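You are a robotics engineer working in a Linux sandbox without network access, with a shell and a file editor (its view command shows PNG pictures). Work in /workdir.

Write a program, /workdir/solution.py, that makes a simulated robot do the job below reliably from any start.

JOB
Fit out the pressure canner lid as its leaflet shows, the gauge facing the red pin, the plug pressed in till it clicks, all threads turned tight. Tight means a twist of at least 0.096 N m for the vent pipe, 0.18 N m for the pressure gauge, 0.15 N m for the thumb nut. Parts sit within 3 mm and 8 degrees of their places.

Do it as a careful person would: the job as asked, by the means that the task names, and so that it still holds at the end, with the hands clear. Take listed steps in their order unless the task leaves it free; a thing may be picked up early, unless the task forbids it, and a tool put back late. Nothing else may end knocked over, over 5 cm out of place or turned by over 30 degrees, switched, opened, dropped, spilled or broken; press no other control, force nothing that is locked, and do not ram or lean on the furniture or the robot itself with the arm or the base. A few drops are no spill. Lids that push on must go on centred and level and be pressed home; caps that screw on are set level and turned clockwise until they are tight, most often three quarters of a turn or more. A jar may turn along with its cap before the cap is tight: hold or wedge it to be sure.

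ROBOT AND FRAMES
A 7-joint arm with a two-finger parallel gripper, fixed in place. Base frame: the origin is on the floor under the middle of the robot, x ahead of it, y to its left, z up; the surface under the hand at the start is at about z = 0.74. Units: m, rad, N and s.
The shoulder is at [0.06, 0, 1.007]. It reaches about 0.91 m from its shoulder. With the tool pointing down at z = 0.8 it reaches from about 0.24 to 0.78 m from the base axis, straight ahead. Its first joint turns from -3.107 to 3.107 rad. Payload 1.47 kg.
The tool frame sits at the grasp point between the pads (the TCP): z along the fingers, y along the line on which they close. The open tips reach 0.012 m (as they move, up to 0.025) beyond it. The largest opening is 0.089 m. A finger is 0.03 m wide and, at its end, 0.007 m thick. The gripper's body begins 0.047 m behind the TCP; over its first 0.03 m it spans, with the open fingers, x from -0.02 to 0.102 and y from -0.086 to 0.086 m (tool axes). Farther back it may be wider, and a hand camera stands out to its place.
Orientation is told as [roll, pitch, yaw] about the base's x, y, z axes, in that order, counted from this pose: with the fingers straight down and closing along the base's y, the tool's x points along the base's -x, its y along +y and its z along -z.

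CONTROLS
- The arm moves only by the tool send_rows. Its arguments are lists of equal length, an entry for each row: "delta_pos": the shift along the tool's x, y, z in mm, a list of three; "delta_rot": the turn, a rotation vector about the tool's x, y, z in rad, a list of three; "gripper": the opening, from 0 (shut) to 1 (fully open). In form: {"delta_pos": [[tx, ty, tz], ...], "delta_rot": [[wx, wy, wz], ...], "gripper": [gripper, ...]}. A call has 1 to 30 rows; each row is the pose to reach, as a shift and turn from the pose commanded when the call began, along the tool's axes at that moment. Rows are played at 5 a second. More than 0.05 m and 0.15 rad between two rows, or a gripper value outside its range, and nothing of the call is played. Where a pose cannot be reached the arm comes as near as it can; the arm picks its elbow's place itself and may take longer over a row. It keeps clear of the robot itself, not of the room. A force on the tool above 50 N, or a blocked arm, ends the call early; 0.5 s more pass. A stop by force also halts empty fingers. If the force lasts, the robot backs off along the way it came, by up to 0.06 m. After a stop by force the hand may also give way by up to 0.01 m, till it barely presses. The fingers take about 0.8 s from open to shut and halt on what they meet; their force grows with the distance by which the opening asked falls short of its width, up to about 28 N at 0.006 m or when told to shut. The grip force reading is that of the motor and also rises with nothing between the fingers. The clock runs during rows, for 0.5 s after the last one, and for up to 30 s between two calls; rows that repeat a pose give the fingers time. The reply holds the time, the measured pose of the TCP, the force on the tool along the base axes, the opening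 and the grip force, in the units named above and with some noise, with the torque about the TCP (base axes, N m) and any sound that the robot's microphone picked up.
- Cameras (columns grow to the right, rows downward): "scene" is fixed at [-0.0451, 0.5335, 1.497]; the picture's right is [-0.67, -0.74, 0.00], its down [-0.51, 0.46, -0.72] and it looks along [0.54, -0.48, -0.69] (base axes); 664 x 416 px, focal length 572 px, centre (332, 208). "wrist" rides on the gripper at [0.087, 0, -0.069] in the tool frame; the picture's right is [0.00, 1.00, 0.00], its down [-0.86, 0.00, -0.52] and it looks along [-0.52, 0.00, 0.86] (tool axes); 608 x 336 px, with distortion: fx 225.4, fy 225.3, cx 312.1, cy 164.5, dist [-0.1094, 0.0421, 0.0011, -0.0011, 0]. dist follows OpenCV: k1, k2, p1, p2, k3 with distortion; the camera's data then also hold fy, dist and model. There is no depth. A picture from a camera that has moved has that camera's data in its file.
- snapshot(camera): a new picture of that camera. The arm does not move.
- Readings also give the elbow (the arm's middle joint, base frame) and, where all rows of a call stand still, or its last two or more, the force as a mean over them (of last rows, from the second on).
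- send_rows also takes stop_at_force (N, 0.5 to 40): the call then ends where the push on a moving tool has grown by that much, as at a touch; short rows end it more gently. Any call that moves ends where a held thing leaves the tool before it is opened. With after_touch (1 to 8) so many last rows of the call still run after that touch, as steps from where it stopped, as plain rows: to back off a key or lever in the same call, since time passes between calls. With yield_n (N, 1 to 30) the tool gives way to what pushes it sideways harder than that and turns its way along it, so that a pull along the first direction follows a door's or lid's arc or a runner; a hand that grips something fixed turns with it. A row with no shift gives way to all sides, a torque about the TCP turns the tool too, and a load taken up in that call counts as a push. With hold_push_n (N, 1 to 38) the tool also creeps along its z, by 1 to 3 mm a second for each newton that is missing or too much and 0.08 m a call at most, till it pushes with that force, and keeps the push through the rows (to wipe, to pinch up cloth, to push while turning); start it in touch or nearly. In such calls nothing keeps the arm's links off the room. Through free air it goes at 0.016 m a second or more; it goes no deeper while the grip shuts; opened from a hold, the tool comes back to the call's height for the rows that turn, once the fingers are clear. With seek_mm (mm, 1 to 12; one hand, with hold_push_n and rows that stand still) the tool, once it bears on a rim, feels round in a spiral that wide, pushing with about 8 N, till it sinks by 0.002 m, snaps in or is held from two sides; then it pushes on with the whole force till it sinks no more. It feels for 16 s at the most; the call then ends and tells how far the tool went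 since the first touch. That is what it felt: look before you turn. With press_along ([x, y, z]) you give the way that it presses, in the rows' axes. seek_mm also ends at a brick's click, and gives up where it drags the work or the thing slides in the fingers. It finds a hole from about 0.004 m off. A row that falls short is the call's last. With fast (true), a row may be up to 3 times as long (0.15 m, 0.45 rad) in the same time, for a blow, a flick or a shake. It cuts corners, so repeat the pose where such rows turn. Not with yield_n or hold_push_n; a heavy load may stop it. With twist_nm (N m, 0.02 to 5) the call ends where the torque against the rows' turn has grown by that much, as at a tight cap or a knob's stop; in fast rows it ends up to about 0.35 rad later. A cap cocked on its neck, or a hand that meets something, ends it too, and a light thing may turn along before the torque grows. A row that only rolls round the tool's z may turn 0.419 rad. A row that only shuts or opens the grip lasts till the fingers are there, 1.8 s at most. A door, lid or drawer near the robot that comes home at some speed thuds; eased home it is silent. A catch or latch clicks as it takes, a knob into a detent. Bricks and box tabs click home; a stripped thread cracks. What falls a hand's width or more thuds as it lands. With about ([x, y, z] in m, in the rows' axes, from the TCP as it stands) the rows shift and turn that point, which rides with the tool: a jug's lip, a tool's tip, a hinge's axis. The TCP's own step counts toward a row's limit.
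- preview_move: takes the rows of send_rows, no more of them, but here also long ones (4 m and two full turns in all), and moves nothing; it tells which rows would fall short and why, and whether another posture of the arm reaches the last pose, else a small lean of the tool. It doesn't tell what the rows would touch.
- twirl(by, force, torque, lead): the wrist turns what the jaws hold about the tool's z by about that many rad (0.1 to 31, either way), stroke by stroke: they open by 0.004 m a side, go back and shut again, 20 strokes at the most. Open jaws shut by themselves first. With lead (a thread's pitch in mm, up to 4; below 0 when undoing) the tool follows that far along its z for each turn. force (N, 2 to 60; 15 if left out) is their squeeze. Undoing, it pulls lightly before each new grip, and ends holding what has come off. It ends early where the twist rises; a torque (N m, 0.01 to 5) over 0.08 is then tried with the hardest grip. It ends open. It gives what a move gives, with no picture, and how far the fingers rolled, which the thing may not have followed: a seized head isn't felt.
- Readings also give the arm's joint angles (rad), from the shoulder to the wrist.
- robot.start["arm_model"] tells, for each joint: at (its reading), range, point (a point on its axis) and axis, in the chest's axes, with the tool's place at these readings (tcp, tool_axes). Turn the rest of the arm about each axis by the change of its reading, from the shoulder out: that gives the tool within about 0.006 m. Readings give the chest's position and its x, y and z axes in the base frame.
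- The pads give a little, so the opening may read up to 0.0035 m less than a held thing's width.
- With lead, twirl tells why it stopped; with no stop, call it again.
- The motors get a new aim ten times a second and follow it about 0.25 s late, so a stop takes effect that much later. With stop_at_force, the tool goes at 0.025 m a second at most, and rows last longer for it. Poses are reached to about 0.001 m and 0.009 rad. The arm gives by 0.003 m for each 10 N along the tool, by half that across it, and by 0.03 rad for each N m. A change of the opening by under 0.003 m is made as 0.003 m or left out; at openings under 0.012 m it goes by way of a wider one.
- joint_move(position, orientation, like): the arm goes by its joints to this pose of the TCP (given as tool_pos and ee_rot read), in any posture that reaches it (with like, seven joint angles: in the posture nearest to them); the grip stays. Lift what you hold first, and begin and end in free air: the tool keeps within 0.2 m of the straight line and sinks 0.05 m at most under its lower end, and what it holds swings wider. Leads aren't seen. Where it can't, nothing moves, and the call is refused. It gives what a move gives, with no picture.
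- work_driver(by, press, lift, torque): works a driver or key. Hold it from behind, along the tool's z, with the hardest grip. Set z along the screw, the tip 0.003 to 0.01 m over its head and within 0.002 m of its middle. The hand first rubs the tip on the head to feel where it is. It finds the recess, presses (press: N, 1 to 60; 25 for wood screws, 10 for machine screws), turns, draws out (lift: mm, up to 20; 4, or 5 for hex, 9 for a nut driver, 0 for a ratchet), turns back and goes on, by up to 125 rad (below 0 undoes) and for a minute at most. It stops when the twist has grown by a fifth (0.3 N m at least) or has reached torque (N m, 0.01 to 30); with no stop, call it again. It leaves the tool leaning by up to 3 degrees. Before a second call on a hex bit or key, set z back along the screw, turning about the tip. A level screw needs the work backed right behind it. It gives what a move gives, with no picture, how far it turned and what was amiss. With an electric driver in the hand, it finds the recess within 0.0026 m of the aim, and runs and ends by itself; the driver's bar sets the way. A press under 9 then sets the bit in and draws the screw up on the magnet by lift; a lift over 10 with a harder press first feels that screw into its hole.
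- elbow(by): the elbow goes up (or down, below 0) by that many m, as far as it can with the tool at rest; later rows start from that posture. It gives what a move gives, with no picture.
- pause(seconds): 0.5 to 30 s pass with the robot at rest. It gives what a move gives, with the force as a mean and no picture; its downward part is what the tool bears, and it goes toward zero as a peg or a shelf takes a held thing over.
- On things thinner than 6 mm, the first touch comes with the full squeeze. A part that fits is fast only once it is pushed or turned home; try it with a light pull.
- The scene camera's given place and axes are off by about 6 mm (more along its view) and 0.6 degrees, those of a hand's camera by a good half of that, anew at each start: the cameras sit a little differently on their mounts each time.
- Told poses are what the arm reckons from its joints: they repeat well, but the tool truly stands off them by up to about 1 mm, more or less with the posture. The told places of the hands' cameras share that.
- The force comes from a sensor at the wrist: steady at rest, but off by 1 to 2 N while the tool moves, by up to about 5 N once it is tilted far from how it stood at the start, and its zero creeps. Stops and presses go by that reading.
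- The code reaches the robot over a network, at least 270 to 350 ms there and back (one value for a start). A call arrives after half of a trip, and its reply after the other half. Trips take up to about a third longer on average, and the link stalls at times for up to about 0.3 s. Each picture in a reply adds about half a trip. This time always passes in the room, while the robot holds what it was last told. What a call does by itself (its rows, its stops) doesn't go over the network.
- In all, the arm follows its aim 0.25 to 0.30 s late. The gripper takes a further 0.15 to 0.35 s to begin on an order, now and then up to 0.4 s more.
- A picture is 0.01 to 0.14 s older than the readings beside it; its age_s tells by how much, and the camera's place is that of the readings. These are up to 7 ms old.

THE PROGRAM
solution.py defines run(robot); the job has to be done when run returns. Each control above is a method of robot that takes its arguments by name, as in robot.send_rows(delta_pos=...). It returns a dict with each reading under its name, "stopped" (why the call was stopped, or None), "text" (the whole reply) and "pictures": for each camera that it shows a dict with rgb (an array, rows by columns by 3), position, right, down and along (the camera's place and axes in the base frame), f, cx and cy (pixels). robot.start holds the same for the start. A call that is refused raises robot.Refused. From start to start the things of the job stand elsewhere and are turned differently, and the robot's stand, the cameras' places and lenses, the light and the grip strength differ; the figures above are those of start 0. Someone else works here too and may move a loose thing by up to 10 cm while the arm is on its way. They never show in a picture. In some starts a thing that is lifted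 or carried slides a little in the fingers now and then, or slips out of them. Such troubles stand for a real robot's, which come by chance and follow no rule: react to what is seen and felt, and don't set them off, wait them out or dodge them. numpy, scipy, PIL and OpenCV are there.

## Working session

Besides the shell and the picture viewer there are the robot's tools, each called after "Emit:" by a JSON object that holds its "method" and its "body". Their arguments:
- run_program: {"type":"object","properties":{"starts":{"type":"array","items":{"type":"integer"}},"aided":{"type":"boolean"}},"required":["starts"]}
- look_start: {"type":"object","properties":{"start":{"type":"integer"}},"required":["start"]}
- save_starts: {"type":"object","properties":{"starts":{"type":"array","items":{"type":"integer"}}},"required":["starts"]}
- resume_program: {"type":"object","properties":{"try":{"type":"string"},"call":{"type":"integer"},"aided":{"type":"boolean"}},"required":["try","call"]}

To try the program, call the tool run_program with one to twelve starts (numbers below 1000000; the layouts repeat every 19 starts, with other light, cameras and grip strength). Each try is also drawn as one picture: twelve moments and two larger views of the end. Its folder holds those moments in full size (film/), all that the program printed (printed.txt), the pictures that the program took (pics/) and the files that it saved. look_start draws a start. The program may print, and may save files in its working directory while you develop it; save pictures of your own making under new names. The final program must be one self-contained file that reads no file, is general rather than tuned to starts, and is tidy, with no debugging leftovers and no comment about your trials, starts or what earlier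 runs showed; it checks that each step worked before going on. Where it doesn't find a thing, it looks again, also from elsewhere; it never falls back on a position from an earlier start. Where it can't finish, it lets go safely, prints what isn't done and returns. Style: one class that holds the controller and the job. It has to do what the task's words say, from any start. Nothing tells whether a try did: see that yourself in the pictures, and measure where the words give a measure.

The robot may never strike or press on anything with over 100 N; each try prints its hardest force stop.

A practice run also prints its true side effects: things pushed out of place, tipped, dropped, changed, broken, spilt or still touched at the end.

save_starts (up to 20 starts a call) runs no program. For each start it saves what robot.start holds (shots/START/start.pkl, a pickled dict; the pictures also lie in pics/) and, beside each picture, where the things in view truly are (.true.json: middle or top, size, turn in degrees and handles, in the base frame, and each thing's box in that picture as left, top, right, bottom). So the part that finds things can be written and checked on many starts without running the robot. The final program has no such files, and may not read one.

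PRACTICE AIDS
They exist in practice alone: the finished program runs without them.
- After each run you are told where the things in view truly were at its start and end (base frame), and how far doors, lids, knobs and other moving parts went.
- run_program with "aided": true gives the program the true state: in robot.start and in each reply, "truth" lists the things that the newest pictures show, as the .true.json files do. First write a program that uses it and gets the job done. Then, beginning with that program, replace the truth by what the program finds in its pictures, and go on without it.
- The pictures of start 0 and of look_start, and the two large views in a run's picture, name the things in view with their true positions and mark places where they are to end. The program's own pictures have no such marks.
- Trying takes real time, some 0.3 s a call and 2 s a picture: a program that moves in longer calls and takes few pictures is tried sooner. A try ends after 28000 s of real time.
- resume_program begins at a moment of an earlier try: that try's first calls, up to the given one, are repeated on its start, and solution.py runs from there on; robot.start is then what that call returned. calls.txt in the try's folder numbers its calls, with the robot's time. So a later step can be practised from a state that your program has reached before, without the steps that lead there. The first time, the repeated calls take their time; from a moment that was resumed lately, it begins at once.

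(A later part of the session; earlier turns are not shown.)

```bash
cd /workdir; ls; wc -l src/*.py; cat build.sh; cat src/a_geometry.py src/b_arm.py
```

```text
ba.py
body.py
build.sh
collect.py
devlog.py
dv.py
ed.py
lg.sh
lib0.py
mkres.py
moved.py
ov.py
ph.py
pics
runs
shots
sm.py
solution.py
src
start0
t1.py
t10.py
t11.py
t12.py
t13.py
t14.py
t15.py
t2.py
t3.py
t4.py
t5.py
t6.py
t7.py
t8.py
t9.py
t9b.py
tmp
tools.py
truthpose.py
  191 src/a_geometry.py
  109 src/b_arm.py
  220 src/c2_finding.py
  108 src/c3_grasps.py
  160 src/c_vision.py
  164 src/d_motion.py
  490 src/e_job.py
 1442 total
#!/bin/bash
cd /workdir
SRC="src/a_geometry.py src/b_arm.py src/c_vision.py src/c2_finding.py src/c3_grasps.py src/d_motion.py src/e_job.py"
if [ "$1" = final ]; then cat $SRC > solution.py; else cat $SRC truthpose.py devlog.py "$@" > solution.py; fi
python3 -c "import ast;ast.parse(open('solution.py').read())" && wc solution.py
"""Fits out a pressure canner lid: handle, thumb nut, plug, lock pin, vent pipe, weights, washer, gauge.

Poses are 4 x 4 matrices in the base frame. A part's own frame has its origin in the middle of its
underside and z along its axis, as it stands on the finished lid.
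"""
import contextlib
import functools
import itertools
from types import SimpleNamespace

import cv2
import numpy as np
from scipy.ndimage import distance_transform_edt, maximum_filter, minimum_filter
from scipy.spatial import cKDTree
from scipy.spatial.transform import Rotation

MM = 0.001
UP = np.array([0.0, 0.0, 1.0])
TABLE_TOP = 0.74


# ---------------------------------------------------------------- poses

def shift(x=0.0, y=0.0, z=0.0):
    pose = np.eye(4)
    pose[:3, 3] = x, y, z
    return pose


def turn(x=0.0, y=0.0, z=0.0):
    """The pose that turns by a rotation vector."""
    pose = np.eye(4)
    pose[:3, :3] = cv2.Rodrigues(np.array([x, y, z], float))[0]
    return pose


def inverse(pose):
    back = np.eye(4)
    back[:3, :3] = pose[:3, :3].T
    back[:3, 3] = -pose[:3, 3] @ pose[:3, :3]
    return back


def apply(pose, points):
    return np.asarray(points) @ pose[:3, :3].T + pose[:3, 3]


def rotation_vector(pose):
    return Rotation.from_matrix(pose[:3, :3]).as_rotvec()


def unit(vectors):
    return vectors / (np.linalg.norm(vectors, axis=-1, keepdims=True) + 1e-12)


def wrap(angle, period=2 * np.pi):
    return (angle + period / 2) % period - period / 2


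def bearing(vector):
    return np.arctan2(vector[1], vector[0])


def tool_pose(point, azimuth, tilt=0.0):
    """The hand pointing down with its camera toward the azimuth; a positive tilt raises the camera."""
    return shift(*point) @ turn(z=azimuth) @ turn(y=-tilt) @ turn(x=np.pi)


# ---------------------------------------------------------------- shapes, as convex solids (sizes in mm)

TABLE, WOOD, BRASS, RED, BLACK, GREY, GLOSS, ANY, STEEL = range(9)


def solid(lower, upper, colour, place):
    """The solid between two outlines, as its corners and the planes of its faces."""
    lower, upper = (apply(place, np.array(rim, float) * MM) for rim in (lower, upper))
    axis = place[:3, 2]
    walls = unit(np.cross(np.roll(lower, -1, 0) - lower, upper - lower))
    offsets = np.r_[(walls * lower).sum(1), -axis @ lower[0], axis @ upper[0]]
    return SimpleNamespace(lower=lower, upper=upper, normals=np.vstack([walls, -axis, axis]), offsets=offsets, colour=colour)


def drum(radius, bottom, top, colour, upper=None, corners=28, at=(0, 0), place=np.eye(4)):
    angles = np.arange(corners) * 2 * np.pi / corners
    rims = [np.c_[at[0] + r * np.cos(angles), at[1] + r * np.sin(angles), np.full(corners, z)]
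            for r, z in ((radius, bottom), (upper or radius, top))]
    return solid(*rims, colour, place)


def block(length, width, bottom, top, colour, at=(0, 0), place=np.eye(4)):
    rim = np.array([[1, 1], [-1, 1], [-1, -1], [1, -1]]) * [length / 2, width / 2] + at
    return solid(np.c_[rim, [bottom] * 4], np.c_[rim, [top] * 4], colour, place)


def mouth(radius, height, colour=BLACK, at=(0, 0)):
    """The opening of a bore, drawn on the face that it lies in."""
    return drum(radius, height - 0.03, height + 0.03, colour, at=at)


PLUG_AT, VENT_AT, LOCK_AT, GAUGE_AT = (-38, 65.8), (-38, -65.8), (-70, 0), (66, 0)
DIAL = shift(z=43 * MM) @ turn(y=np.pi / 2)
SHAPES = {
    "lid": [drum(129.3, 0, 9.5, GREY, corners=60), drum(121.3, 9.5, 25.7, GREY, upper=112.8, corners=48),
            drum(112.8, 25.7, 34, GREY, upper=98, corners=48),
            *[block(16, 26, 0, 7.7, GREY, at=(131, 0), place=turn(z=k * np.pi / 3)) for k in range(6)],
            *[drum(12, 34, 45.5, GREY, corners=16, at=at) for at in (PLUG_AT, VENT_AT, LOCK_AT, GAUGE_AT)],
            mouth(4.85, 45.5, at=PLUG_AT), mouth(5.1, 45.5, at=VENT_AT), mouth(4, 45.5, at=LOCK_AT),
            drum(4.7, 45.5, 55, BRASS, at=GAUGE_AT), drum(3, 34, 72, GREY, corners=12),
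            *[block(3, 28, 34, 38, GREY, at=(side * 13.5, 0)) for side in (-1, 1)]],
    "leaflet": [block(2, 420, 0, 312, GREY, place=turn(y=0.39)), block(140, 420, 0, 1.5, GREY, at=(70, 0))],
    "board": [block(230, 56, 0, 18, WOOD), drum(4.6, 18, 27, WOOD, corners=12, at=(80, 0))],
    "rest": [block(44, 44, 0, 5, WOOD), block(42, 10, 5, 15, WOOD)],
    "handle": [block(21.5, 26, 0, 18.5, GLOSS), block(21.5, 75, 18.5, 32, GLOSS)],
    "nut": [drum(12, 0, 9.7, BRASS), drum(12, 9.7, 13.2, BRASS, upper=9.3)],
    "plug": [drum(3.8, 0, 9.5, BLACK), drum(10, 9.5, 17.5, BLACK), drum(10, 17.5, 19, BLACK, upper=8.5)],
    "pin": [drum(3.3, 0, 11.5, STEEL), drum(7.5, 11.5, 21, RED), drum(7.5, 21, 22, RED, upper=6.5)],
    "vent pipe": [drum(3.6, 0, 6.5, BRASS), drum(11, 6.5, 16.7, BRASS, corners=6), drum(3.4, 16.7, 41.7, BRASS)],
    "regulator": [drum(17, 0, 6.2, STEEL), drum(8.7, 6.2, 26.4, STEEL), drum(8.8, 26.4, 38.2, BLACK), drum(8.8, 38.2, 40, BLACK, upper=7.5)],
    "ring": [drum(19, 0, 9, STEEL), mouth(9.8, 9, ANY), mouth(9.8, 0, ANY)],
    "washer": [drum(12.2, 1.3, 3, GREY), mouth(5.4, 3, ANY)],
    "gauge": [drum(11.4, 0, 11, BRASS, corners=6), drum(5.8, 11, 18, BRASS),
              drum(26, -8.8, 10, STEEL, corners=40, place=DIAL), drum(24.5, -10, -8.8, STEEL, upper=26, corners=40, place=DIAL)],
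}


def kind_of(name):
    return "ring" if name.endswith("ring") else name


def cast(solids, eye, targets, up=UP):
    """For the rays from the eye through the targets: how far they get (1 at the target), and the colour met.

    Polished steel looks grey where it mirrors the ceiling, and can have any colour elsewhere.
    """
    rays = targets - eye
    depth, colour = np.full(len(rays), np.inf), np.full(len(rays), ANY)
    for body in solids:
        slope = body.normals @ rays.T + 1e-15
        reach = (body.offsets - body.normals @ eye)[:, None] / slope
        entries = np.where(slope < 0, reach, -np.inf)
        entry = entries.max(0)
        hit = (entry < np.where(slope < 0, np.inf, reach).min(0)) & (entry > 0) & (entry < depth)
        depth[hit], colour[hit] = entry[hit], body.colour
        if body.colour == STEEL:
            incoming, normals = unit(rays[hit]), body.normals[entries[:, hit].argmax(0)]
            mirrored = incoming - 2 * (incoming * normals).sum(1, keepdims=True) * normals
            colour[hit] = np.where(mirrored @ up > 0.1, GREY, ANY)
    return depth, colour


def strew(starts, ends, spacing):
    """Points along line segments, with each one's direction."""
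    counts = np.maximum(1, np.round(np.linalg.norm(ends - starts, axis=1) / spacing)).astype(int)
    which = np.repeat(np.arange(len(counts)), counts)
    share = (np.arange(len(which)) - (np.cumsum(counts) - counts)[which] + 0.5) / counts[which]
    return starts[which] + share[:, None] * (ends - starts)[which], unit(ends - starts)[which]


def outline(solids, pose, eye, spacing):
    """The edges seen from the eye: points, directions across them, and the colours behind and ahead."""
    eye, starts, ends = apply(inverse(pose), eye), [], []
    for body in solids:
        facing = body.normals[:-2] @ eye > body.offsets[:-2]
        seams = facing != np.roll(facing, 1)
        starts += [body.lower, body.upper, body.lower[seams]]
        ends += [np.roll(body.lower, -1, 0), np.roll(body.upper, -1, 0), body.upper[seams]]
    points, along = strew(np.vstack(starts), np.vstack(ends), spacing)
    seen = cast(solids, eye, points)[0] > 1 - 0.2 * MM / np.linalg.norm(points - eye, axis=1)
    points, across = points[seen], unit(np.cross(along[seen], points[seen] - eye))
    beside = np.vstack([points - 0.1 * MM * across, points + 0.1 * MM * across])
    behind, ahead = cast(solids, eye, beside, pose[2, :3])[1].reshape(2, -1)
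    return apply(pose, points), across @ pose[:3, :3].T, behind, ahead


def skin(solids, spacing):
    """Points spread over the surfaces of the solids."""
    rings = []
    for body in solids:
        levels = np.linspace(0, 1, int(np.linalg.norm(body.upper[0] - body.lower[0]) / spacing) + 2)
        rings += [body.lower + level * (body.upper - body.lower) for level in levels]
        for rim in (body.lower, body.upper):
            middle = rim.mean(0)
            rings += [middle + share * (rim - middle)
                      for share in np.linspace(0, 1, int(np.linalg.norm(rim[0] - middle) / spacing) + 2)]
    points = strew(np.vstack(rings), np.vstack([np.roll(ring, -1, 0) for ring in rings]), spacing / 2)[0]
    return points[np.unique(np.round(points / spacing), axis=0, return_index=True)[1]]


SKINS = {kind: skin(solids, {"lid": 5, "board": 4, "leaflet": 10}.get(kind, 2) * MM) for kind, solids in SHAPES.items()}
MIDDLES = {kind: (points.min(0) + points.max(0)) / 2 for kind, points in SKINS.items()}
RADII = {kind: np.linalg.norm(points - MIDDLES[kind], axis=1).max() for kind, points in SKINS.items()}


# ---------------------------------------------------------------- the arm and the hand

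FULL_OPENING = 0.0888
GIVE = 0.15 * MM
CAMERA_AT, CAMERA_AIM = np.array([0.087, 0, -0.069]), np.array([-0.52, 0, 0.854])


def read_arm(start):
    model, chest = start["arm_model"], shift(*start["chest position"])
    chest[:3, :3] = np.transpose(start["chest axes"])
    tool = shift(*model["tcp"])
    tool[:3, :3] = np.transpose(model["tool_axes"])
    return SimpleNamespace(joints=np.array(model["at"]), limits=np.array(model["range"]), tool=chest @ tool,
                           points=apply(chest, model["point"]), axes=unit(np.array(model["axis"])) @ chest[:3, :3].T)


def chain(arm, joints):
    """The tool's pose at these joint angles, and each joint's place and axis."""
    pose, points, axes = np.eye(4), [], []
    for point, axis, angle in zip(arm.points, arm.axes, joints - arm.joints):
        points.append(apply(pose, point))
        axes.append(pose[:3, :3] @ axis)
        link = turn(*axis * angle)
        link[:3, 3] = point - link[:3, :3] @ point
        pose = pose @ link
    return pose @ arm.tool, np.array(points), np.array(axes)


def solve(arm, goal, seed):
    """Joint angles near the seed that reach the goal well within the arm's range, or None."""
    joints = np.array(seed, float)
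    for _ in range(40):
        pose, points, axes = chain(arm, joints)
        error = np.r_[goal[:3, 3] - pose[:3, 3], 0.3 * cv2.Rodrigues(goal[:3, :3] @ pose[:3, :3].T)[0].ravel()]
        if np.linalg.norm(error) < 0.3 * MM and abs(joints[2]) < 0.02:
            joints = wrap(joints)
            free = np.minimum(joints - arm.limits[:, 0], arm.limits[:, 1] - joints).min() > 0.25
            bent = np.linalg.norm(points[5] - points[1]) < 0.635 and joints[5] > 0.25
            return joints if free and bent else None
        slopes = np.vstack([np.cross(axes, pose[:3, 3] - points).T, 0.3 * axes.T, np.eye(7)[2]])
        step = np.linalg.solve(slopes.T @ slopes + 2e-4 * np.eye(7), slopes.T @ np.r_[error, -joints[2]])
        joints += step * 0.5 / max(0.5, np.abs(step).max())
        joints[3] = max(joints[3], 0.55)
    return None


def postures(arm, goal):
    """The elbow-up postures that reach the goal, one for each way of bending the wrist."""
    azimuth = bearing(goal[:3, 3] - 0.2 * goal[:3, 2] - arm.points[0])
    roll = wrap(azimuth - bearing(goal[:3, 0]))
    side = np.sign(np.cross([np.cos(azimuth), np.sin(azimuth), 0], goal[:3, 2])[2])
    twists = (0, 1.6 * side) if goal[2, 2] > -0.75 else (0,)
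    found = [solve(arm, goal, [azimuth, 0.3, 0, 1.8, twist, 1.3, roll]) for twist in twists]
    return [joints for joints in found if joints is not None]


def tip_depth(width):
    """How far the fingertips reach beyond the TCP at this opening."""
    return np.sqrt(0.055 ** 2 - (width / 2 - 0.0089) ** 2) - 0.0301


def hand_boxes(width, opening):
    """Lower and upper corners of boxes round the hand, whose fingers move between the width and the opening."""
    tip, inner, outer = tip_depth(width) / MM, width / 2 / MM, opening / 2 / MM
    fingers = [[(-15, inner, tip - 14), (15, outer + 8, tip)],
               [(-16, inner, tip - 40), (16, outer + 13, tip - 14)],
               [(-22, inner, tip - 110), (22, max(outer + 44, 66), tip - 40)]]
    fingers += [[(low[0], -high[1], low[2]), (high[0], -low[1], high[2])] for low, high in fingers]
    body = [[(-29, -54, -80), (29, 54, -43)], [(-58, -54, -150), (42, 54, -78)], [(-45, -45, -290), (45, 45, -150)],
            [(25, -25, -115), (85, 25, -78)], [(69, -25, -103), (107, 25, -65)]]
    return np.array(fingers + body) * MM


def box_corners(boxes):
    picks = np.indices((2, 2, 2)).reshape(3, -1).T
    return boxes[:, picks, np.arange(3)].reshape(-1, 3)


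def box_gap(boxes, points):
    """The distance from the boxes to the nearest of the points, up to 30 mm."""
    points = points[np.all((points > boxes.min((0, 1)) - 0.03) & (points < boxes.max((0, 1)) + 0.03), axis=1)][:, None]
    outside = np.maximum(np.maximum(boxes[:, 0] - points, points - boxes[:, 1]), 0)
    return np.sqrt((outside ** 2).sum(2).min(initial=0.03 ** 2))


def clearance(tool, boxes, points):
    """How near the boxes, which ride with the tool, come to the table or to the points."""
    return min(apply(tool, box_corners(boxes))[:, 2].min() - TABLE_TOP, box_gap(boxes, apply(inverse(tool), points)))


def aloft(arm, pose, joints, height):
    """A pose and its posture raised to this height: straight and a little toward the robot, or else by the shoulder."""
    rise = height - pose[2, 3]
    if rise < MM:
        return pose, joints
    high = shift(*rise * UP - 0.5 * max(rise - 0.05, 0) * unit(pose[:3, 3] * [1, 1, 0])) @ pose
    raised = solve(arm, high, joints)
    if raised is None:
        raised = joints - np.eye(7)[1] * rise / np.linalg.norm(pose[:2, 3])
        high = chain(arm, raised)[0]
    return high, raised


def finger_solids(tool, width):
    """What the hand hides from its own camera."""
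    return [block(*(high - low)[:2], low[2], high[2], BLACK, at=(low + high)[:2] / 2, place=tool)
            for low, high in hand_boxes(width, width)[:6] / MM]
```

```bash
cd /workdir; cat src/c_vision.py
```

```text
# ---------------------------------------------------------------- pictures

# For TABLE ... GREY: the usual log(red / green), log(blue / green) and log brightness against the table, and their spread.
TONES = np.array([[-0.11, -0.16, -0.1], [0.25, -0.33, 0], [0.22, -0.95, -0.1], [0.9, -0.1, -0.2], [0, -0.03, -0.9], [0.01, -0.02, 0.25]], np.float32)
SPREADS = np.array([[0.025, 0.03, 0.4], [0.06, 0.11, 0.5], [0.11, 0.22, 0.5], [0.22, 0.1, 0.5], [0.045, 0.06, 0.33], [0.03, 0.035, 0.38]], np.float32)


EDGE_SPACING = {"lid": 5, "board": 5, "leaflet": 8}


def tones_of(rgb):
    logs = np.log(cv2.GaussianBlur(rgb.astype(np.float32), (0, 0), 0.9) + 10)
    return np.dstack([logs[..., 0] - logs[..., 1], logs[..., 2] - logs[..., 1], logs.mean(2)])


def colour_cast(rgb):
    """How far the camera shifts the tint of the table, which is the least red of the large things in view."""
    tints = tones_of(rgb)[::2, ::2, :2].reshape(-1, 2)
    middle = np.median(tints[tints[:, 0] < np.percentile(tints[:, 0], 8)], axis=0)
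    for _ in range(6):
        middle = np.median(tints[np.linalg.norm(tints - middle, axis=1) < 0.06], axis=0)
    return middle - TONES[TABLE, :2]


def read_view(picture, tint, mount=np.eye(4), hand=()):
    """A picture with its camera, and with each pixel's share of each colour."""
    tones = tones_of(picture["rgb"])
    tones[..., :2] -= tint
    table = (np.linalg.norm(tones[..., :2] - TONES[TABLE, :2], axis=2) < 0.05).astype(np.float32) + 1e-3
    tones[..., 2] -= cv2.blur(table * tones[..., 2], (121, 121)) / cv2.blur(table, (121, 121))
    odds = np.dstack([(1 + (((tones - tone) / spread) ** 2).sum(2) / 5) ** -4 / spread.prod() for tone, spread in zip(TONES, SPREADS)])
    shares = odds / odds.sum(2, keepdims=True)
    told = shift(*picture["position"])
    told[:3, :3] = np.transpose([picture["right"], picture["down"], picture["along"]])
    return SimpleNamespace(told=told, camera=told @ mount, hand=hand,
                           shares=np.dstack([shares, shares[..., BLACK] + 0.6 * shares[..., GREY]]),
                           rgb=cv2.GaussianBlur(picture["rgb"].astype(np.float32), (0, 0), 0.6),
                           focal=np.array([picture["f"], picture.get("fy", picture["f"])]),
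                           centre=np.array([picture["cx"], picture["cy"]]), lens=picture.get("dist", [0] * 5))


def project(view, points):
    """The pixels at which points appear, and which of them are in the picture."""
    local = apply(inverse(view.camera), points)
    depth = np.maximum(local[..., 2], 1e-3)
    x, y = local[..., 0] / depth, local[..., 1] / depth
    (k1, k2, p1, p2, k3), square = view.lens, x * x + y * y
    bend = 1 + square * (k1 + square * (k2 + square * k3))
    pixels = np.stack([x * bend + 2 * p1 * x * y + p2 * (square + 2 * x * x),
                       y * bend + 2 * p2 * x * y + p1 * (square + 2 * y * y)], -1) * view.focal + view.centre
    inside = (square < 4) & np.all((pixels > 1) & (pixels < np.array(view.rgb.shape[1::-1]) - 2), axis=-1)
    return pixels.astype(np.float32), inside


def sample(image, pixels):
    return cv2.remap(image, pixels, None, cv2.INTER_LINEAR)


def hidden(eye, points, things, hand=()):
    """Which of the points lie behind one of the things, or behind the fingers."""
    depth, ray = cast(hand, eye, points)[0], points.mean(0) - eye
    for name, pose in things.items():
        kind, back = kind_of(name), inverse(pose)
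        offset = apply(pose, MIDDLES[kind]) - eye
        if np.linalg.norm(offset - np.clip(offset @ ray / (ray @ ray), 0, 1) * ray) < RADII[kind] + np.ptp(points, axis=0).max():
            depth = np.minimum(depth, cast(SHAPES[kind], apply(back, eye), apply(back, points))[0])
    return depth < 0.995


def nearest(views, point, count):
    """The views that show a point from nearest by."""
    views = [view for view in views
             if project(view, point[None])[1][0] and not hidden(view.camera[:3, 3], point[None], {}, view.hand)[0]]
    return sorted(views, key=lambda view: np.linalg.norm(view.camera[:3, 3] - point))[:count]


def find_edges(view, kind, pose, reach, things=None, creases=False):
    """Looks across each edge of a shape for that edge in the picture, up to so many pixels away."""
    eye = view.camera[:3, 3]
    points, across, behind, ahead = outline(SHAPES[kind], pose, eye, EDGE_SPACING.get(kind, 1.5) * MM)
    keep = project(view, points)[1] & ((behind != ahead) | creases & (behind != ANY))
    keep &= ~hidden(eye, points, things or {}, view.hand)
    if not keep.any():
        return None
    points, across, behind, ahead = points[keep], across[keep], behind[keep], ahead[keep]
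    pixel = np.linalg.norm(points - eye, axis=1) / view.focal[0]
    steps = np.arange(-2 * reach - 4, 2 * reach + 5) / 2
    pixels = project(view, points[:, None] + steps[:, None] * (pixel[:, None] * across)[:, None])[0]
    rgb, shares, rows = sample(view.rgb, pixels), sample(view.shares, pixels), np.arange(len(points))
    slope = np.linalg.norm(rgb[:, 2:] - rgb[:, :-2], axis=2) / (rgb[:, 4:-4].mean((1, 2))[:, None] + 20)

    def agreement(colour, other, span):
        own, foreign = (shares[rows, span, np.minimum(c, GLOSS)] for c in (colour, other))
        return np.where((colour == ANY)[:, None], 1 - 0.8 * foreign, 0.1 + 0.9 * own)

    likely = agreement(behind, ahead, slice(0, -8)) * agreement(ahead, behind, slice(8, None))
    left, middle, right = slope[:, 2:-4], slope[:, 3:-3], slope[:, 4:-2]
    strength = likely * middle / (middle + 0.08) * (middle >= np.maximum(left, right))
    best = (strength * np.exp(-0.5 * (steps[4:-4] / reach) ** 2)).argmax(1)
    left, middle, right = left[rows, best], middle[rows, best], right[rows, best]
    miss = steps[4 + best] + np.clip(0.25 * (right - left) / np.maximum(2 * middle - left - right, 1e-6), -0.25, 0.25)
    return SimpleNamespace(points=points, across=across, pixel=pixel, miss=miss, strength=strength[rows, best],
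                           colours=np.minimum(behind, ahead))


def pull(edges, centre):
    """By how many pixels a shift, and a turn about the centre, move each edge across itself."""
    return np.hstack([edges.across, np.cross(edges.points - centre, edges.across)]) / edges.pixel[:, None]


def best_step(slopes, found, reach, leeway, strayed=0.0):
    """The robust least-squares step that brings edges to where they were found, without straying far."""
    miss, strength = (np.concatenate([getattr(edges, key) for edges in found]) for key in ("miss", "strength"))
    step = np.zeros(len(leeway))
    for scale in (reach, reach / 2, reach / 4, reach / 4):
        weights = strength ** 2 / (1 + ((miss - slopes @ step) / (scale + 0.1)) ** 2)
        step = np.linalg.solve(slopes.T * weights @ slopes + np.diag(leeway ** -2.0), slopes.T * weights @ miss - strayed / leeway ** 2)
    return step


def nudged(pose, step, centre):
    return shift(*centre + step[:3]) @ turn(*step[3:]) @ shift(*-centre) @ pose


FLAT, LEVEL, FREE = np.eye(6)[[0, 1, 5]], np.eye(6)[[0, 1, 2, 5]], np.eye(6)


def fit(views, kind, pose, freedom, reaches=(5, 4, 3, 2, 2), leeway=(3 * MM, 0.1), **options):
    """Moves a shape onto its edges in the views; returns its pose and how well its edges are then matched (0 to 1)."""
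    leeway, strayed = np.abs(freedom) @ np.repeat(leeway, 3), np.zeros(len(freedom))
    for reach in reaches:
        centre = apply(pose, MIDDLES[kind])
        found = [edges for edges in (find_edges(view, kind, pose, reach, **options) for view in views) if edges]
        if not found:
            return pose, 0.0
        slopes = np.vstack([pull(edges, centre) for edges in found]) @ freedom.T
        step = best_step(slopes, found, reach, leeway, strayed)
        pose, strayed = nudged(pose, step @ freedom, centre), strayed + step
    miss, strength = (np.concatenate([getattr(edges, key) for edges in found]) for key in ("miss", "strength"))
    return pose, float(np.mean(strength * np.exp(-0.5 * ((miss - slopes @ step) / 0.8) ** 2)))


def calibrate(views, lid, reaches=(12, 10, 8, 6, 4, 3, 2, 2, 2)):
    """Finds how the camera truly sits on the hand, as that which makes all views of the lid agree."""
    mount = np.eye(4)
    for reach in reaches:
        found, slopes = [], []
        for view in views:
            edges = find_edges(view, "lid", lid, reach)
            if edges:
                axes = np.kron(np.eye(2), view.camera[:3, :3])
                found.append(edges)
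                slopes.append(np.hstack([pull(edges, lid[:3, 3]) @ FLAT.T, -pull(edges, view.camera[:3, 3]) @ axes]))
        step = best_step(np.vstack(slopes), found, reach, np.array([5 * MM, 5 * MM, 0.1] + [4 * MM] * 3 + [0.015] * 3))
        lid, mount = nudged(lid, step[:3] @ FLAT, lid[:3, 3]), mount @ shift(*step[3:6]) @ turn(*step[6:])
        for view in views:
            view.camera = view.told @ mount
    return mount, lid
```

```bash
cd /workdir; cat src/c2_finding.py
```

```text
# ---------------------------------------------------------------- finding things

VOXEL = 3 * MM


def spot_lid(view):
    """The middle of the large grey disc that the table surrounds, and how plainly it shows (0 to 1)."""
    x, y = np.meshgrid(*[np.arange(-1, 1, 0.004)] * 2)
    plane = np.dstack([x, y, np.full_like(x, TABLE_TOP + 0.015)])
    pixels, inside = project(view, plane)
    shares = sample(view.shares, pixels) * inside[..., None]
    radius = 0.004 * np.hypot(*np.mgrid[-42:43, -42:43])
    disc, surround = radius < 0.125, (radius > 0.135) & (radius < 0.165)
    score = (cv2.filter2D(shares[..., GREY] + shares[..., BLACK], -1, disc / disc.sum())
             * cv2.filter2D(shares[..., TABLE], -1, surround / surround.sum()))
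    return plane.reshape(-1, 3)[score.argmax()] - 0.015 * UP, score.max()


def orient_lid(view, middle):
    """The lid's pose near this middle at which its three bores and its brass stud show best."""
    offsets = np.mgrid[-12:13:2, -12:13:2, :1].reshape(3, -1).T * MM
    marks = np.array([[*PLUG_AT, 46], [*VENT_AT, 46], [*LOCK_AT, 46], [*GAUGE_AT, 53]]) * MM
    poses = [shift(*middle) @ turn(z=yaw) for yaw in np.radians(np.arange(0, 360, 2))]
    shares = cv2.GaussianBlur(view.shares, (0, 0), 1.5)
    scores = []
    for pose in poses:
        seen = sample(shares, project(view, apply(pose, marks) + offsets[:, None])[0])
        scores.append((1 - seen[:, :3, GREY]).sum(1) + 2 * seen[:, 3, BRASS])
    yaw, offset = np.unravel_index(np.argmax(scores), np.shape(scores))
    return shift(*offsets[offset]) @ poses[yaw]


def covered(view, solids, pose=np.eye(4)):
    """The pixels of a view that these solids fill."""
    height, width = view.rgb.shape[:2]
    pixels = np.mgrid[1.5:height:4, 1.5:width:4][::-1].reshape(2, -1).T
    rays = cv2.undistortPoints(((pixels - view.centre) / view.focal)[:, None], np.eye(3), np.array(view.lens, float))[:, 0]
    camera = inverse(pose) @ view.camera
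    depth = cast(solids, camera[:3, 3], apply(camera, np.c_[rays, np.ones(len(rays))]))[0]
    return cv2.resize(np.isfinite(depth).reshape(height // 4, -1).astype(np.float32), (width, height)) > 0.1


def fuse(views, frame, low, high, lid):
    """Divides a box into voxels, each with the mean colour shares that the views show for it."""
    counts = np.ceil((np.array(high) - low) / VOXEL).astype(int)
    points = apply(frame, low + VOXEL * np.indices(counts).transpose(1, 2, 3, 0)).astype(np.float32)
    total, weights = np.zeros((*counts, ANY), np.float32), np.full(counts, 4, np.float32)
    for view in views:
        shares, on_lid = view.shares.copy(), covered(view, SHAPES["lid"][:3], lid)
        shares[on_lid, TABLE] += shares[on_lid, GREY]
        shares[on_lid, GREY], shares[on_lid, GLOSS] = 0, shares[on_lid, BLACK]
        shares[covered(view, view.hand)] = 0
        pixels, inside = project(view, points.reshape(counts[0], -1, 3))
        seen = sample(shares, pixels).reshape(total.shape)
        weight = inside.reshape(counts) / ((points - view.camera[:3, 3].astype(np.float32)) ** 2).sum(3)
        total += seen * weight[..., None]
        weights += seen[..., :GLOSS].sum(3) * weight
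    shares = total / weights[..., None]
    return SimpleNamespace(frame=frame, points=points, shares=shares)


def table_outline(volume):
    """The convex outline of the table's top, as far as the voxels hold it."""
    top = minimum_filter(volume.shares[:, :, 0, TABLE], 3) > 0.6
    return cv2.convexHull(volume.points[top, 0, :2])[:, 0]


def inset(table, points):
    """How far inside the table's outline the points lie."""
    inward = unit(np.roll(table, -1, 0) - table)[:, ::-1] * [-1, 1]
    return (points[..., :2] @ inward.T - (table * inward).sum(1)).min(-1)


def stencil(kind, attitude):
    """Voxels on the top of a shape, which should show its colours, and voxels around it, which should not."""
    surface = apply(attitude, SKINS[kind])
    reach = int(np.abs(surface[:, :2]).max() / VOXEL) + 4
    cells = np.mgrid[-reach:reach + 1, -reach:reach + 1, :1].reshape(3, -1).T
    back = inverse(attitude)
    depth, colours = cast(SHAPES[kind], apply(back, 10 * UP), apply(back, cells * VOXEL), back[:3, 2])
    cells[:, 2] = np.round(10 * (1 - np.minimum(depth, 1.1)) / VOXEL - 0.3)
    own = colours != ANY
    distance, source = distance_transform_edt(~own.reshape(2 * reach + 1, -1), return_indices=True)
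    source, around = np.ravel_multi_index(source, distance.shape).ravel(), (distance.ravel() > 1) & (distance.ravel() < 3.1)
    cells[:, 2], colours = cells[source, 2], colours[source]
    weights = np.zeros(len(cells))
    for colour in np.unique(colours):
        inner, outer = own & (colours == colour), around & (colours == colour)
        weights += (inner / inner.sum() - outer / max(outer.sum(), 1)) * np.sqrt(inner.sum())
    picks = np.flatnonzero(weights)
    picks = picks[::len(picks) // 250 + 1]
    return cells[picks], colours[picks], weights[picks] / weights[picks].clip(0).sum()


def attitudes(kind):
    """The ways in which a shape may rest, at all turns about the vertical that look different."""
    for tilt, roll, yaws in RESTING[kind]:
        for yaw in yaws:
            yield turn(z=np.radians(yaw)) @ turn(y=np.radians(tilt)) @ turn(z=np.radians(roll))


ONCE, HALF, ROUND = [0], range(0, 180, 15), range(0, 360, 20)
RESTING = {
    "board": [(0, 0, range(0, 180, 5))],
    "rest": [(0, 0, range(0, 180, 15))],
    "handle": [(0, 0, HALF), (180, 0, HALF), (90, 0, ROUND), (35, 90, ROUND)],
    "nut": [(0, 0, ONCE), (180, 0, ONCE), (90, 0, ROUND)],
    "plug": [(0, 0, ONCE), (180, 0, ONCE), (90, 0, ROUND), (55, 0, ROUND)],
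    "pin": [(0, 0, ONCE), (180, 0, ONCE), (90, 0, ROUND), (70, 0, ROUND)],
    "vent pipe": [(0, 0, ONCE), (90, 0, ROUND), (63, 0, ROUND), (107, 0, ROUND)],
    "regulator": [(0, 0, ONCE), (180, 0, ONCE), (104, 0, ROUND)],
    "ring": [(0, 0, ONCE)],
    "washer": [(0, 0, ONCE)],
    "gauge": [(0, 0, ROUND), (90, 0, ROUND), (90, 180, ROUND), (70, 0, ROUND), (110, 0, ROUND)],
}
STENCILS = {kind: [(attitude, *stencil(kind, attitude)) for attitude in attitudes(kind)] for kind in RESTING}


def guesses(volume, kind, things, table):
    """Poses at which a shape rests on something and matches the colours of the voxels, best first."""
    floors, on_table = floors_of(volume, things), inset(table, volume.points[:, :, :1]) > -0.012
    counts, found = np.array(volume.points.shape[:3]), []
    strides = ANY * np.array([counts[1] * counts[2], counts[2], 1])
    shares, showing = volume.shares.reshape(-1), {}
    for attitude, cells, colours, weights in STENCILS[kind]:
        anchor = np.argmin(np.abs(cells[:, :2]).sum(1) + 1000 * (weights < weights.max()))
        if colours[anchor] not in showing:
            showing[colours[anchor]] = np.argwhere((volume.shares[..., colours[anchor]] > 0.4) & on_table)
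        spots = showing[colours[anchor]] - cells[anchor]
        spots = spots[np.all((spots[:, :2] >= 0) & (spots[:, :2] < counts[:2]), axis=1)]
        points = volume.points[0, 0, 0] + VOXEL * spots @ volume.frame[:3, :3].T
        bottom = points[:, 2] + apply(attitude, SKINS[kind])[:, 2].min()
        resting = (bottom > floors[0][spots[:, 0], spots[:, 1]] - VOXEL) & (bottom < floors[1][spots[:, 0], spots[:, 1]] + VOXEL)
        spots, points = spots[resting], points[resting]
        scores = shares.take((spots @ strides)[:, None] + (cells @ strides + colours), mode="clip") @ weights
        for _ in range(3):
            if len(scores):
                best = scores.argmax()
                pose = volume.frame @ attitude
                pose[:3, 3] = points[best]
                found.append((scores[best], pose))
                apart = np.linalg.norm(points - points[best], axis=1) > 0.015
                scores, points = scores[apart], points[apart]
    return sorted(found, key=lambda guess: -guess[0])


def gap_to(points, things):
    """How far the points stay from the table and from these things; below zero where they are inside."""
    gaps = [points[:, 2].min() - TABLE_TOP]
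    points = np.vstack([points, (points[::4] + points.mean(0)) / 2])
    for name, pose in things.items():
        local = apply(inverse(pose), points)
        if np.linalg.norm(local - MIDDLES[kind_of(name)], axis=1).min() > RADII[kind_of(name)] + 0.01:
            continue
        gaps += [(body.normals @ local.T - body.offsets[:, None]).max(0).min() for body in SHAPES[kind_of(name)] if body.colour != ANY]
    return min(gaps)


def floors_of(volume, things):
    """The lowest and the highest ground near each column of voxels."""
    feet = volume.points[:, :, 0].reshape(-1, 3) * [1, 1, 0]
    height = np.full(len(feet), TABLE_TOP)
    for name in set(things) & {"lid", "board", "rest"}:
        back = inverse(things[name])
        depth = cast(SHAPES[name][:3], apply(back, feet.mean(0) + 100 * UP), apply(back, feet + TABLE_TOP * UP))[0]
        height = np.maximum(height, TABLE_TOP + 100 * (1 - depth))
    height = height.reshape(volume.points.shape[:2])
    return minimum_filter(height, 15), maximum_filter(height, 15)


def settle(views, kind, pose, things):
    """Fits a shape near a guessed pose, level or leaning; the match counts less if it then floats or sinks in."""
    level = fit(views, kind, pose, LEVEL, (8, 6, 4, 3, 2), things=things)
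    leaning = fit(views, kind, level[0], FREE, (5, 4, 3, 2, 2), things=things)
    options = []
    for pose, match in (level, (leaning[0], 0.9 * leaning[1])):
        afloat = max(abs(gap_to(apply(pose, SKINS[kind]), things)) - 2 * MM, 0)
        options.append((pose, match * np.exp(-(afloat / (3 * MM)) ** 2)))
    return max(options, key=lambda option: option[1])


def locate(views, volume, kind, things, table, tries=7):
    """Where a shape rests among the things already known, and how well that matches the views (0 to 1)."""
    best, tried = (None, 0.0), []
    for likeness, pose in guesses(volume, kind, things, table):
        middle = apply(pose, MIDDLES[kind])
        if len(tried) == tries or likeness < 0.15:
            break
        if sum(np.linalg.norm(middle - other) < 0.03 for other in tried) > 4 or gap_to(apply(pose, SKINS[kind]), things) < -5 * MM:
            continue
        tried.append(middle)
        pose, match = settle(nearest(views, middle, 4), kind, pose, things)
        best = max(best, (pose, match * np.sqrt(likeness)), key=lambda option: option[1])
    return best


def reconsider(views, kind, pose, things):
    """Tries every way of resting at the place of a pose; returns the pose that matches best, and its match."""
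    middle, options = apply(pose, MIDDLES[kind]), []
    views, floor = nearest(views, middle, 4), apply(pose, SKINS[kind])[:, 2].min()
    for attitude in attitudes(kind):
        trial = shift(*middle[:2] - apply(attitude, MIDDLES[kind])[:2], floor - apply(attitude, SKINS[kind])[:, 2].min()) @ attitude
        options.append(fit(views, kind, trial, LEVEL, (6, 4, 2), things=things))
    trials = [pose] + [trial for trial, _ in sorted(options, key=lambda option: -option[1])[:3]]
    return max((settle(views, kind, trial, things) for trial in trials), key=lambda option: option[1])


def print_on(views, gauge):
    """Above zero where the views show the dial's fine dark print on the gauge's front, below zero where it is on its back."""
    x, y = np.mgrid[-21.5:22, -21.5:22] * MM
    evidence = 0.0
    for view, side in itertools.product(views, (1, -1)):
        face = apply(gauge @ DIAL, np.dstack([x, y, np.full_like(x, side * 0.01)]))
        facing = side * gauge[:3, 0] @ unit(view.camera[:3, 3] - face.mean((0, 1)))
        grey = sample(view.rgb, project(view, face)[0]).mean(2)
        detail = cv2.morphologyEx(grey, cv2.MORPH_BLACKHAT, np.ones((7, 7))) / (grey + 10)
        evidence += side * max(facing - 0.2, 0) * (detail[np.hypot(x, y) < 0.017].mean() - 0.035)
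    return evidence
```

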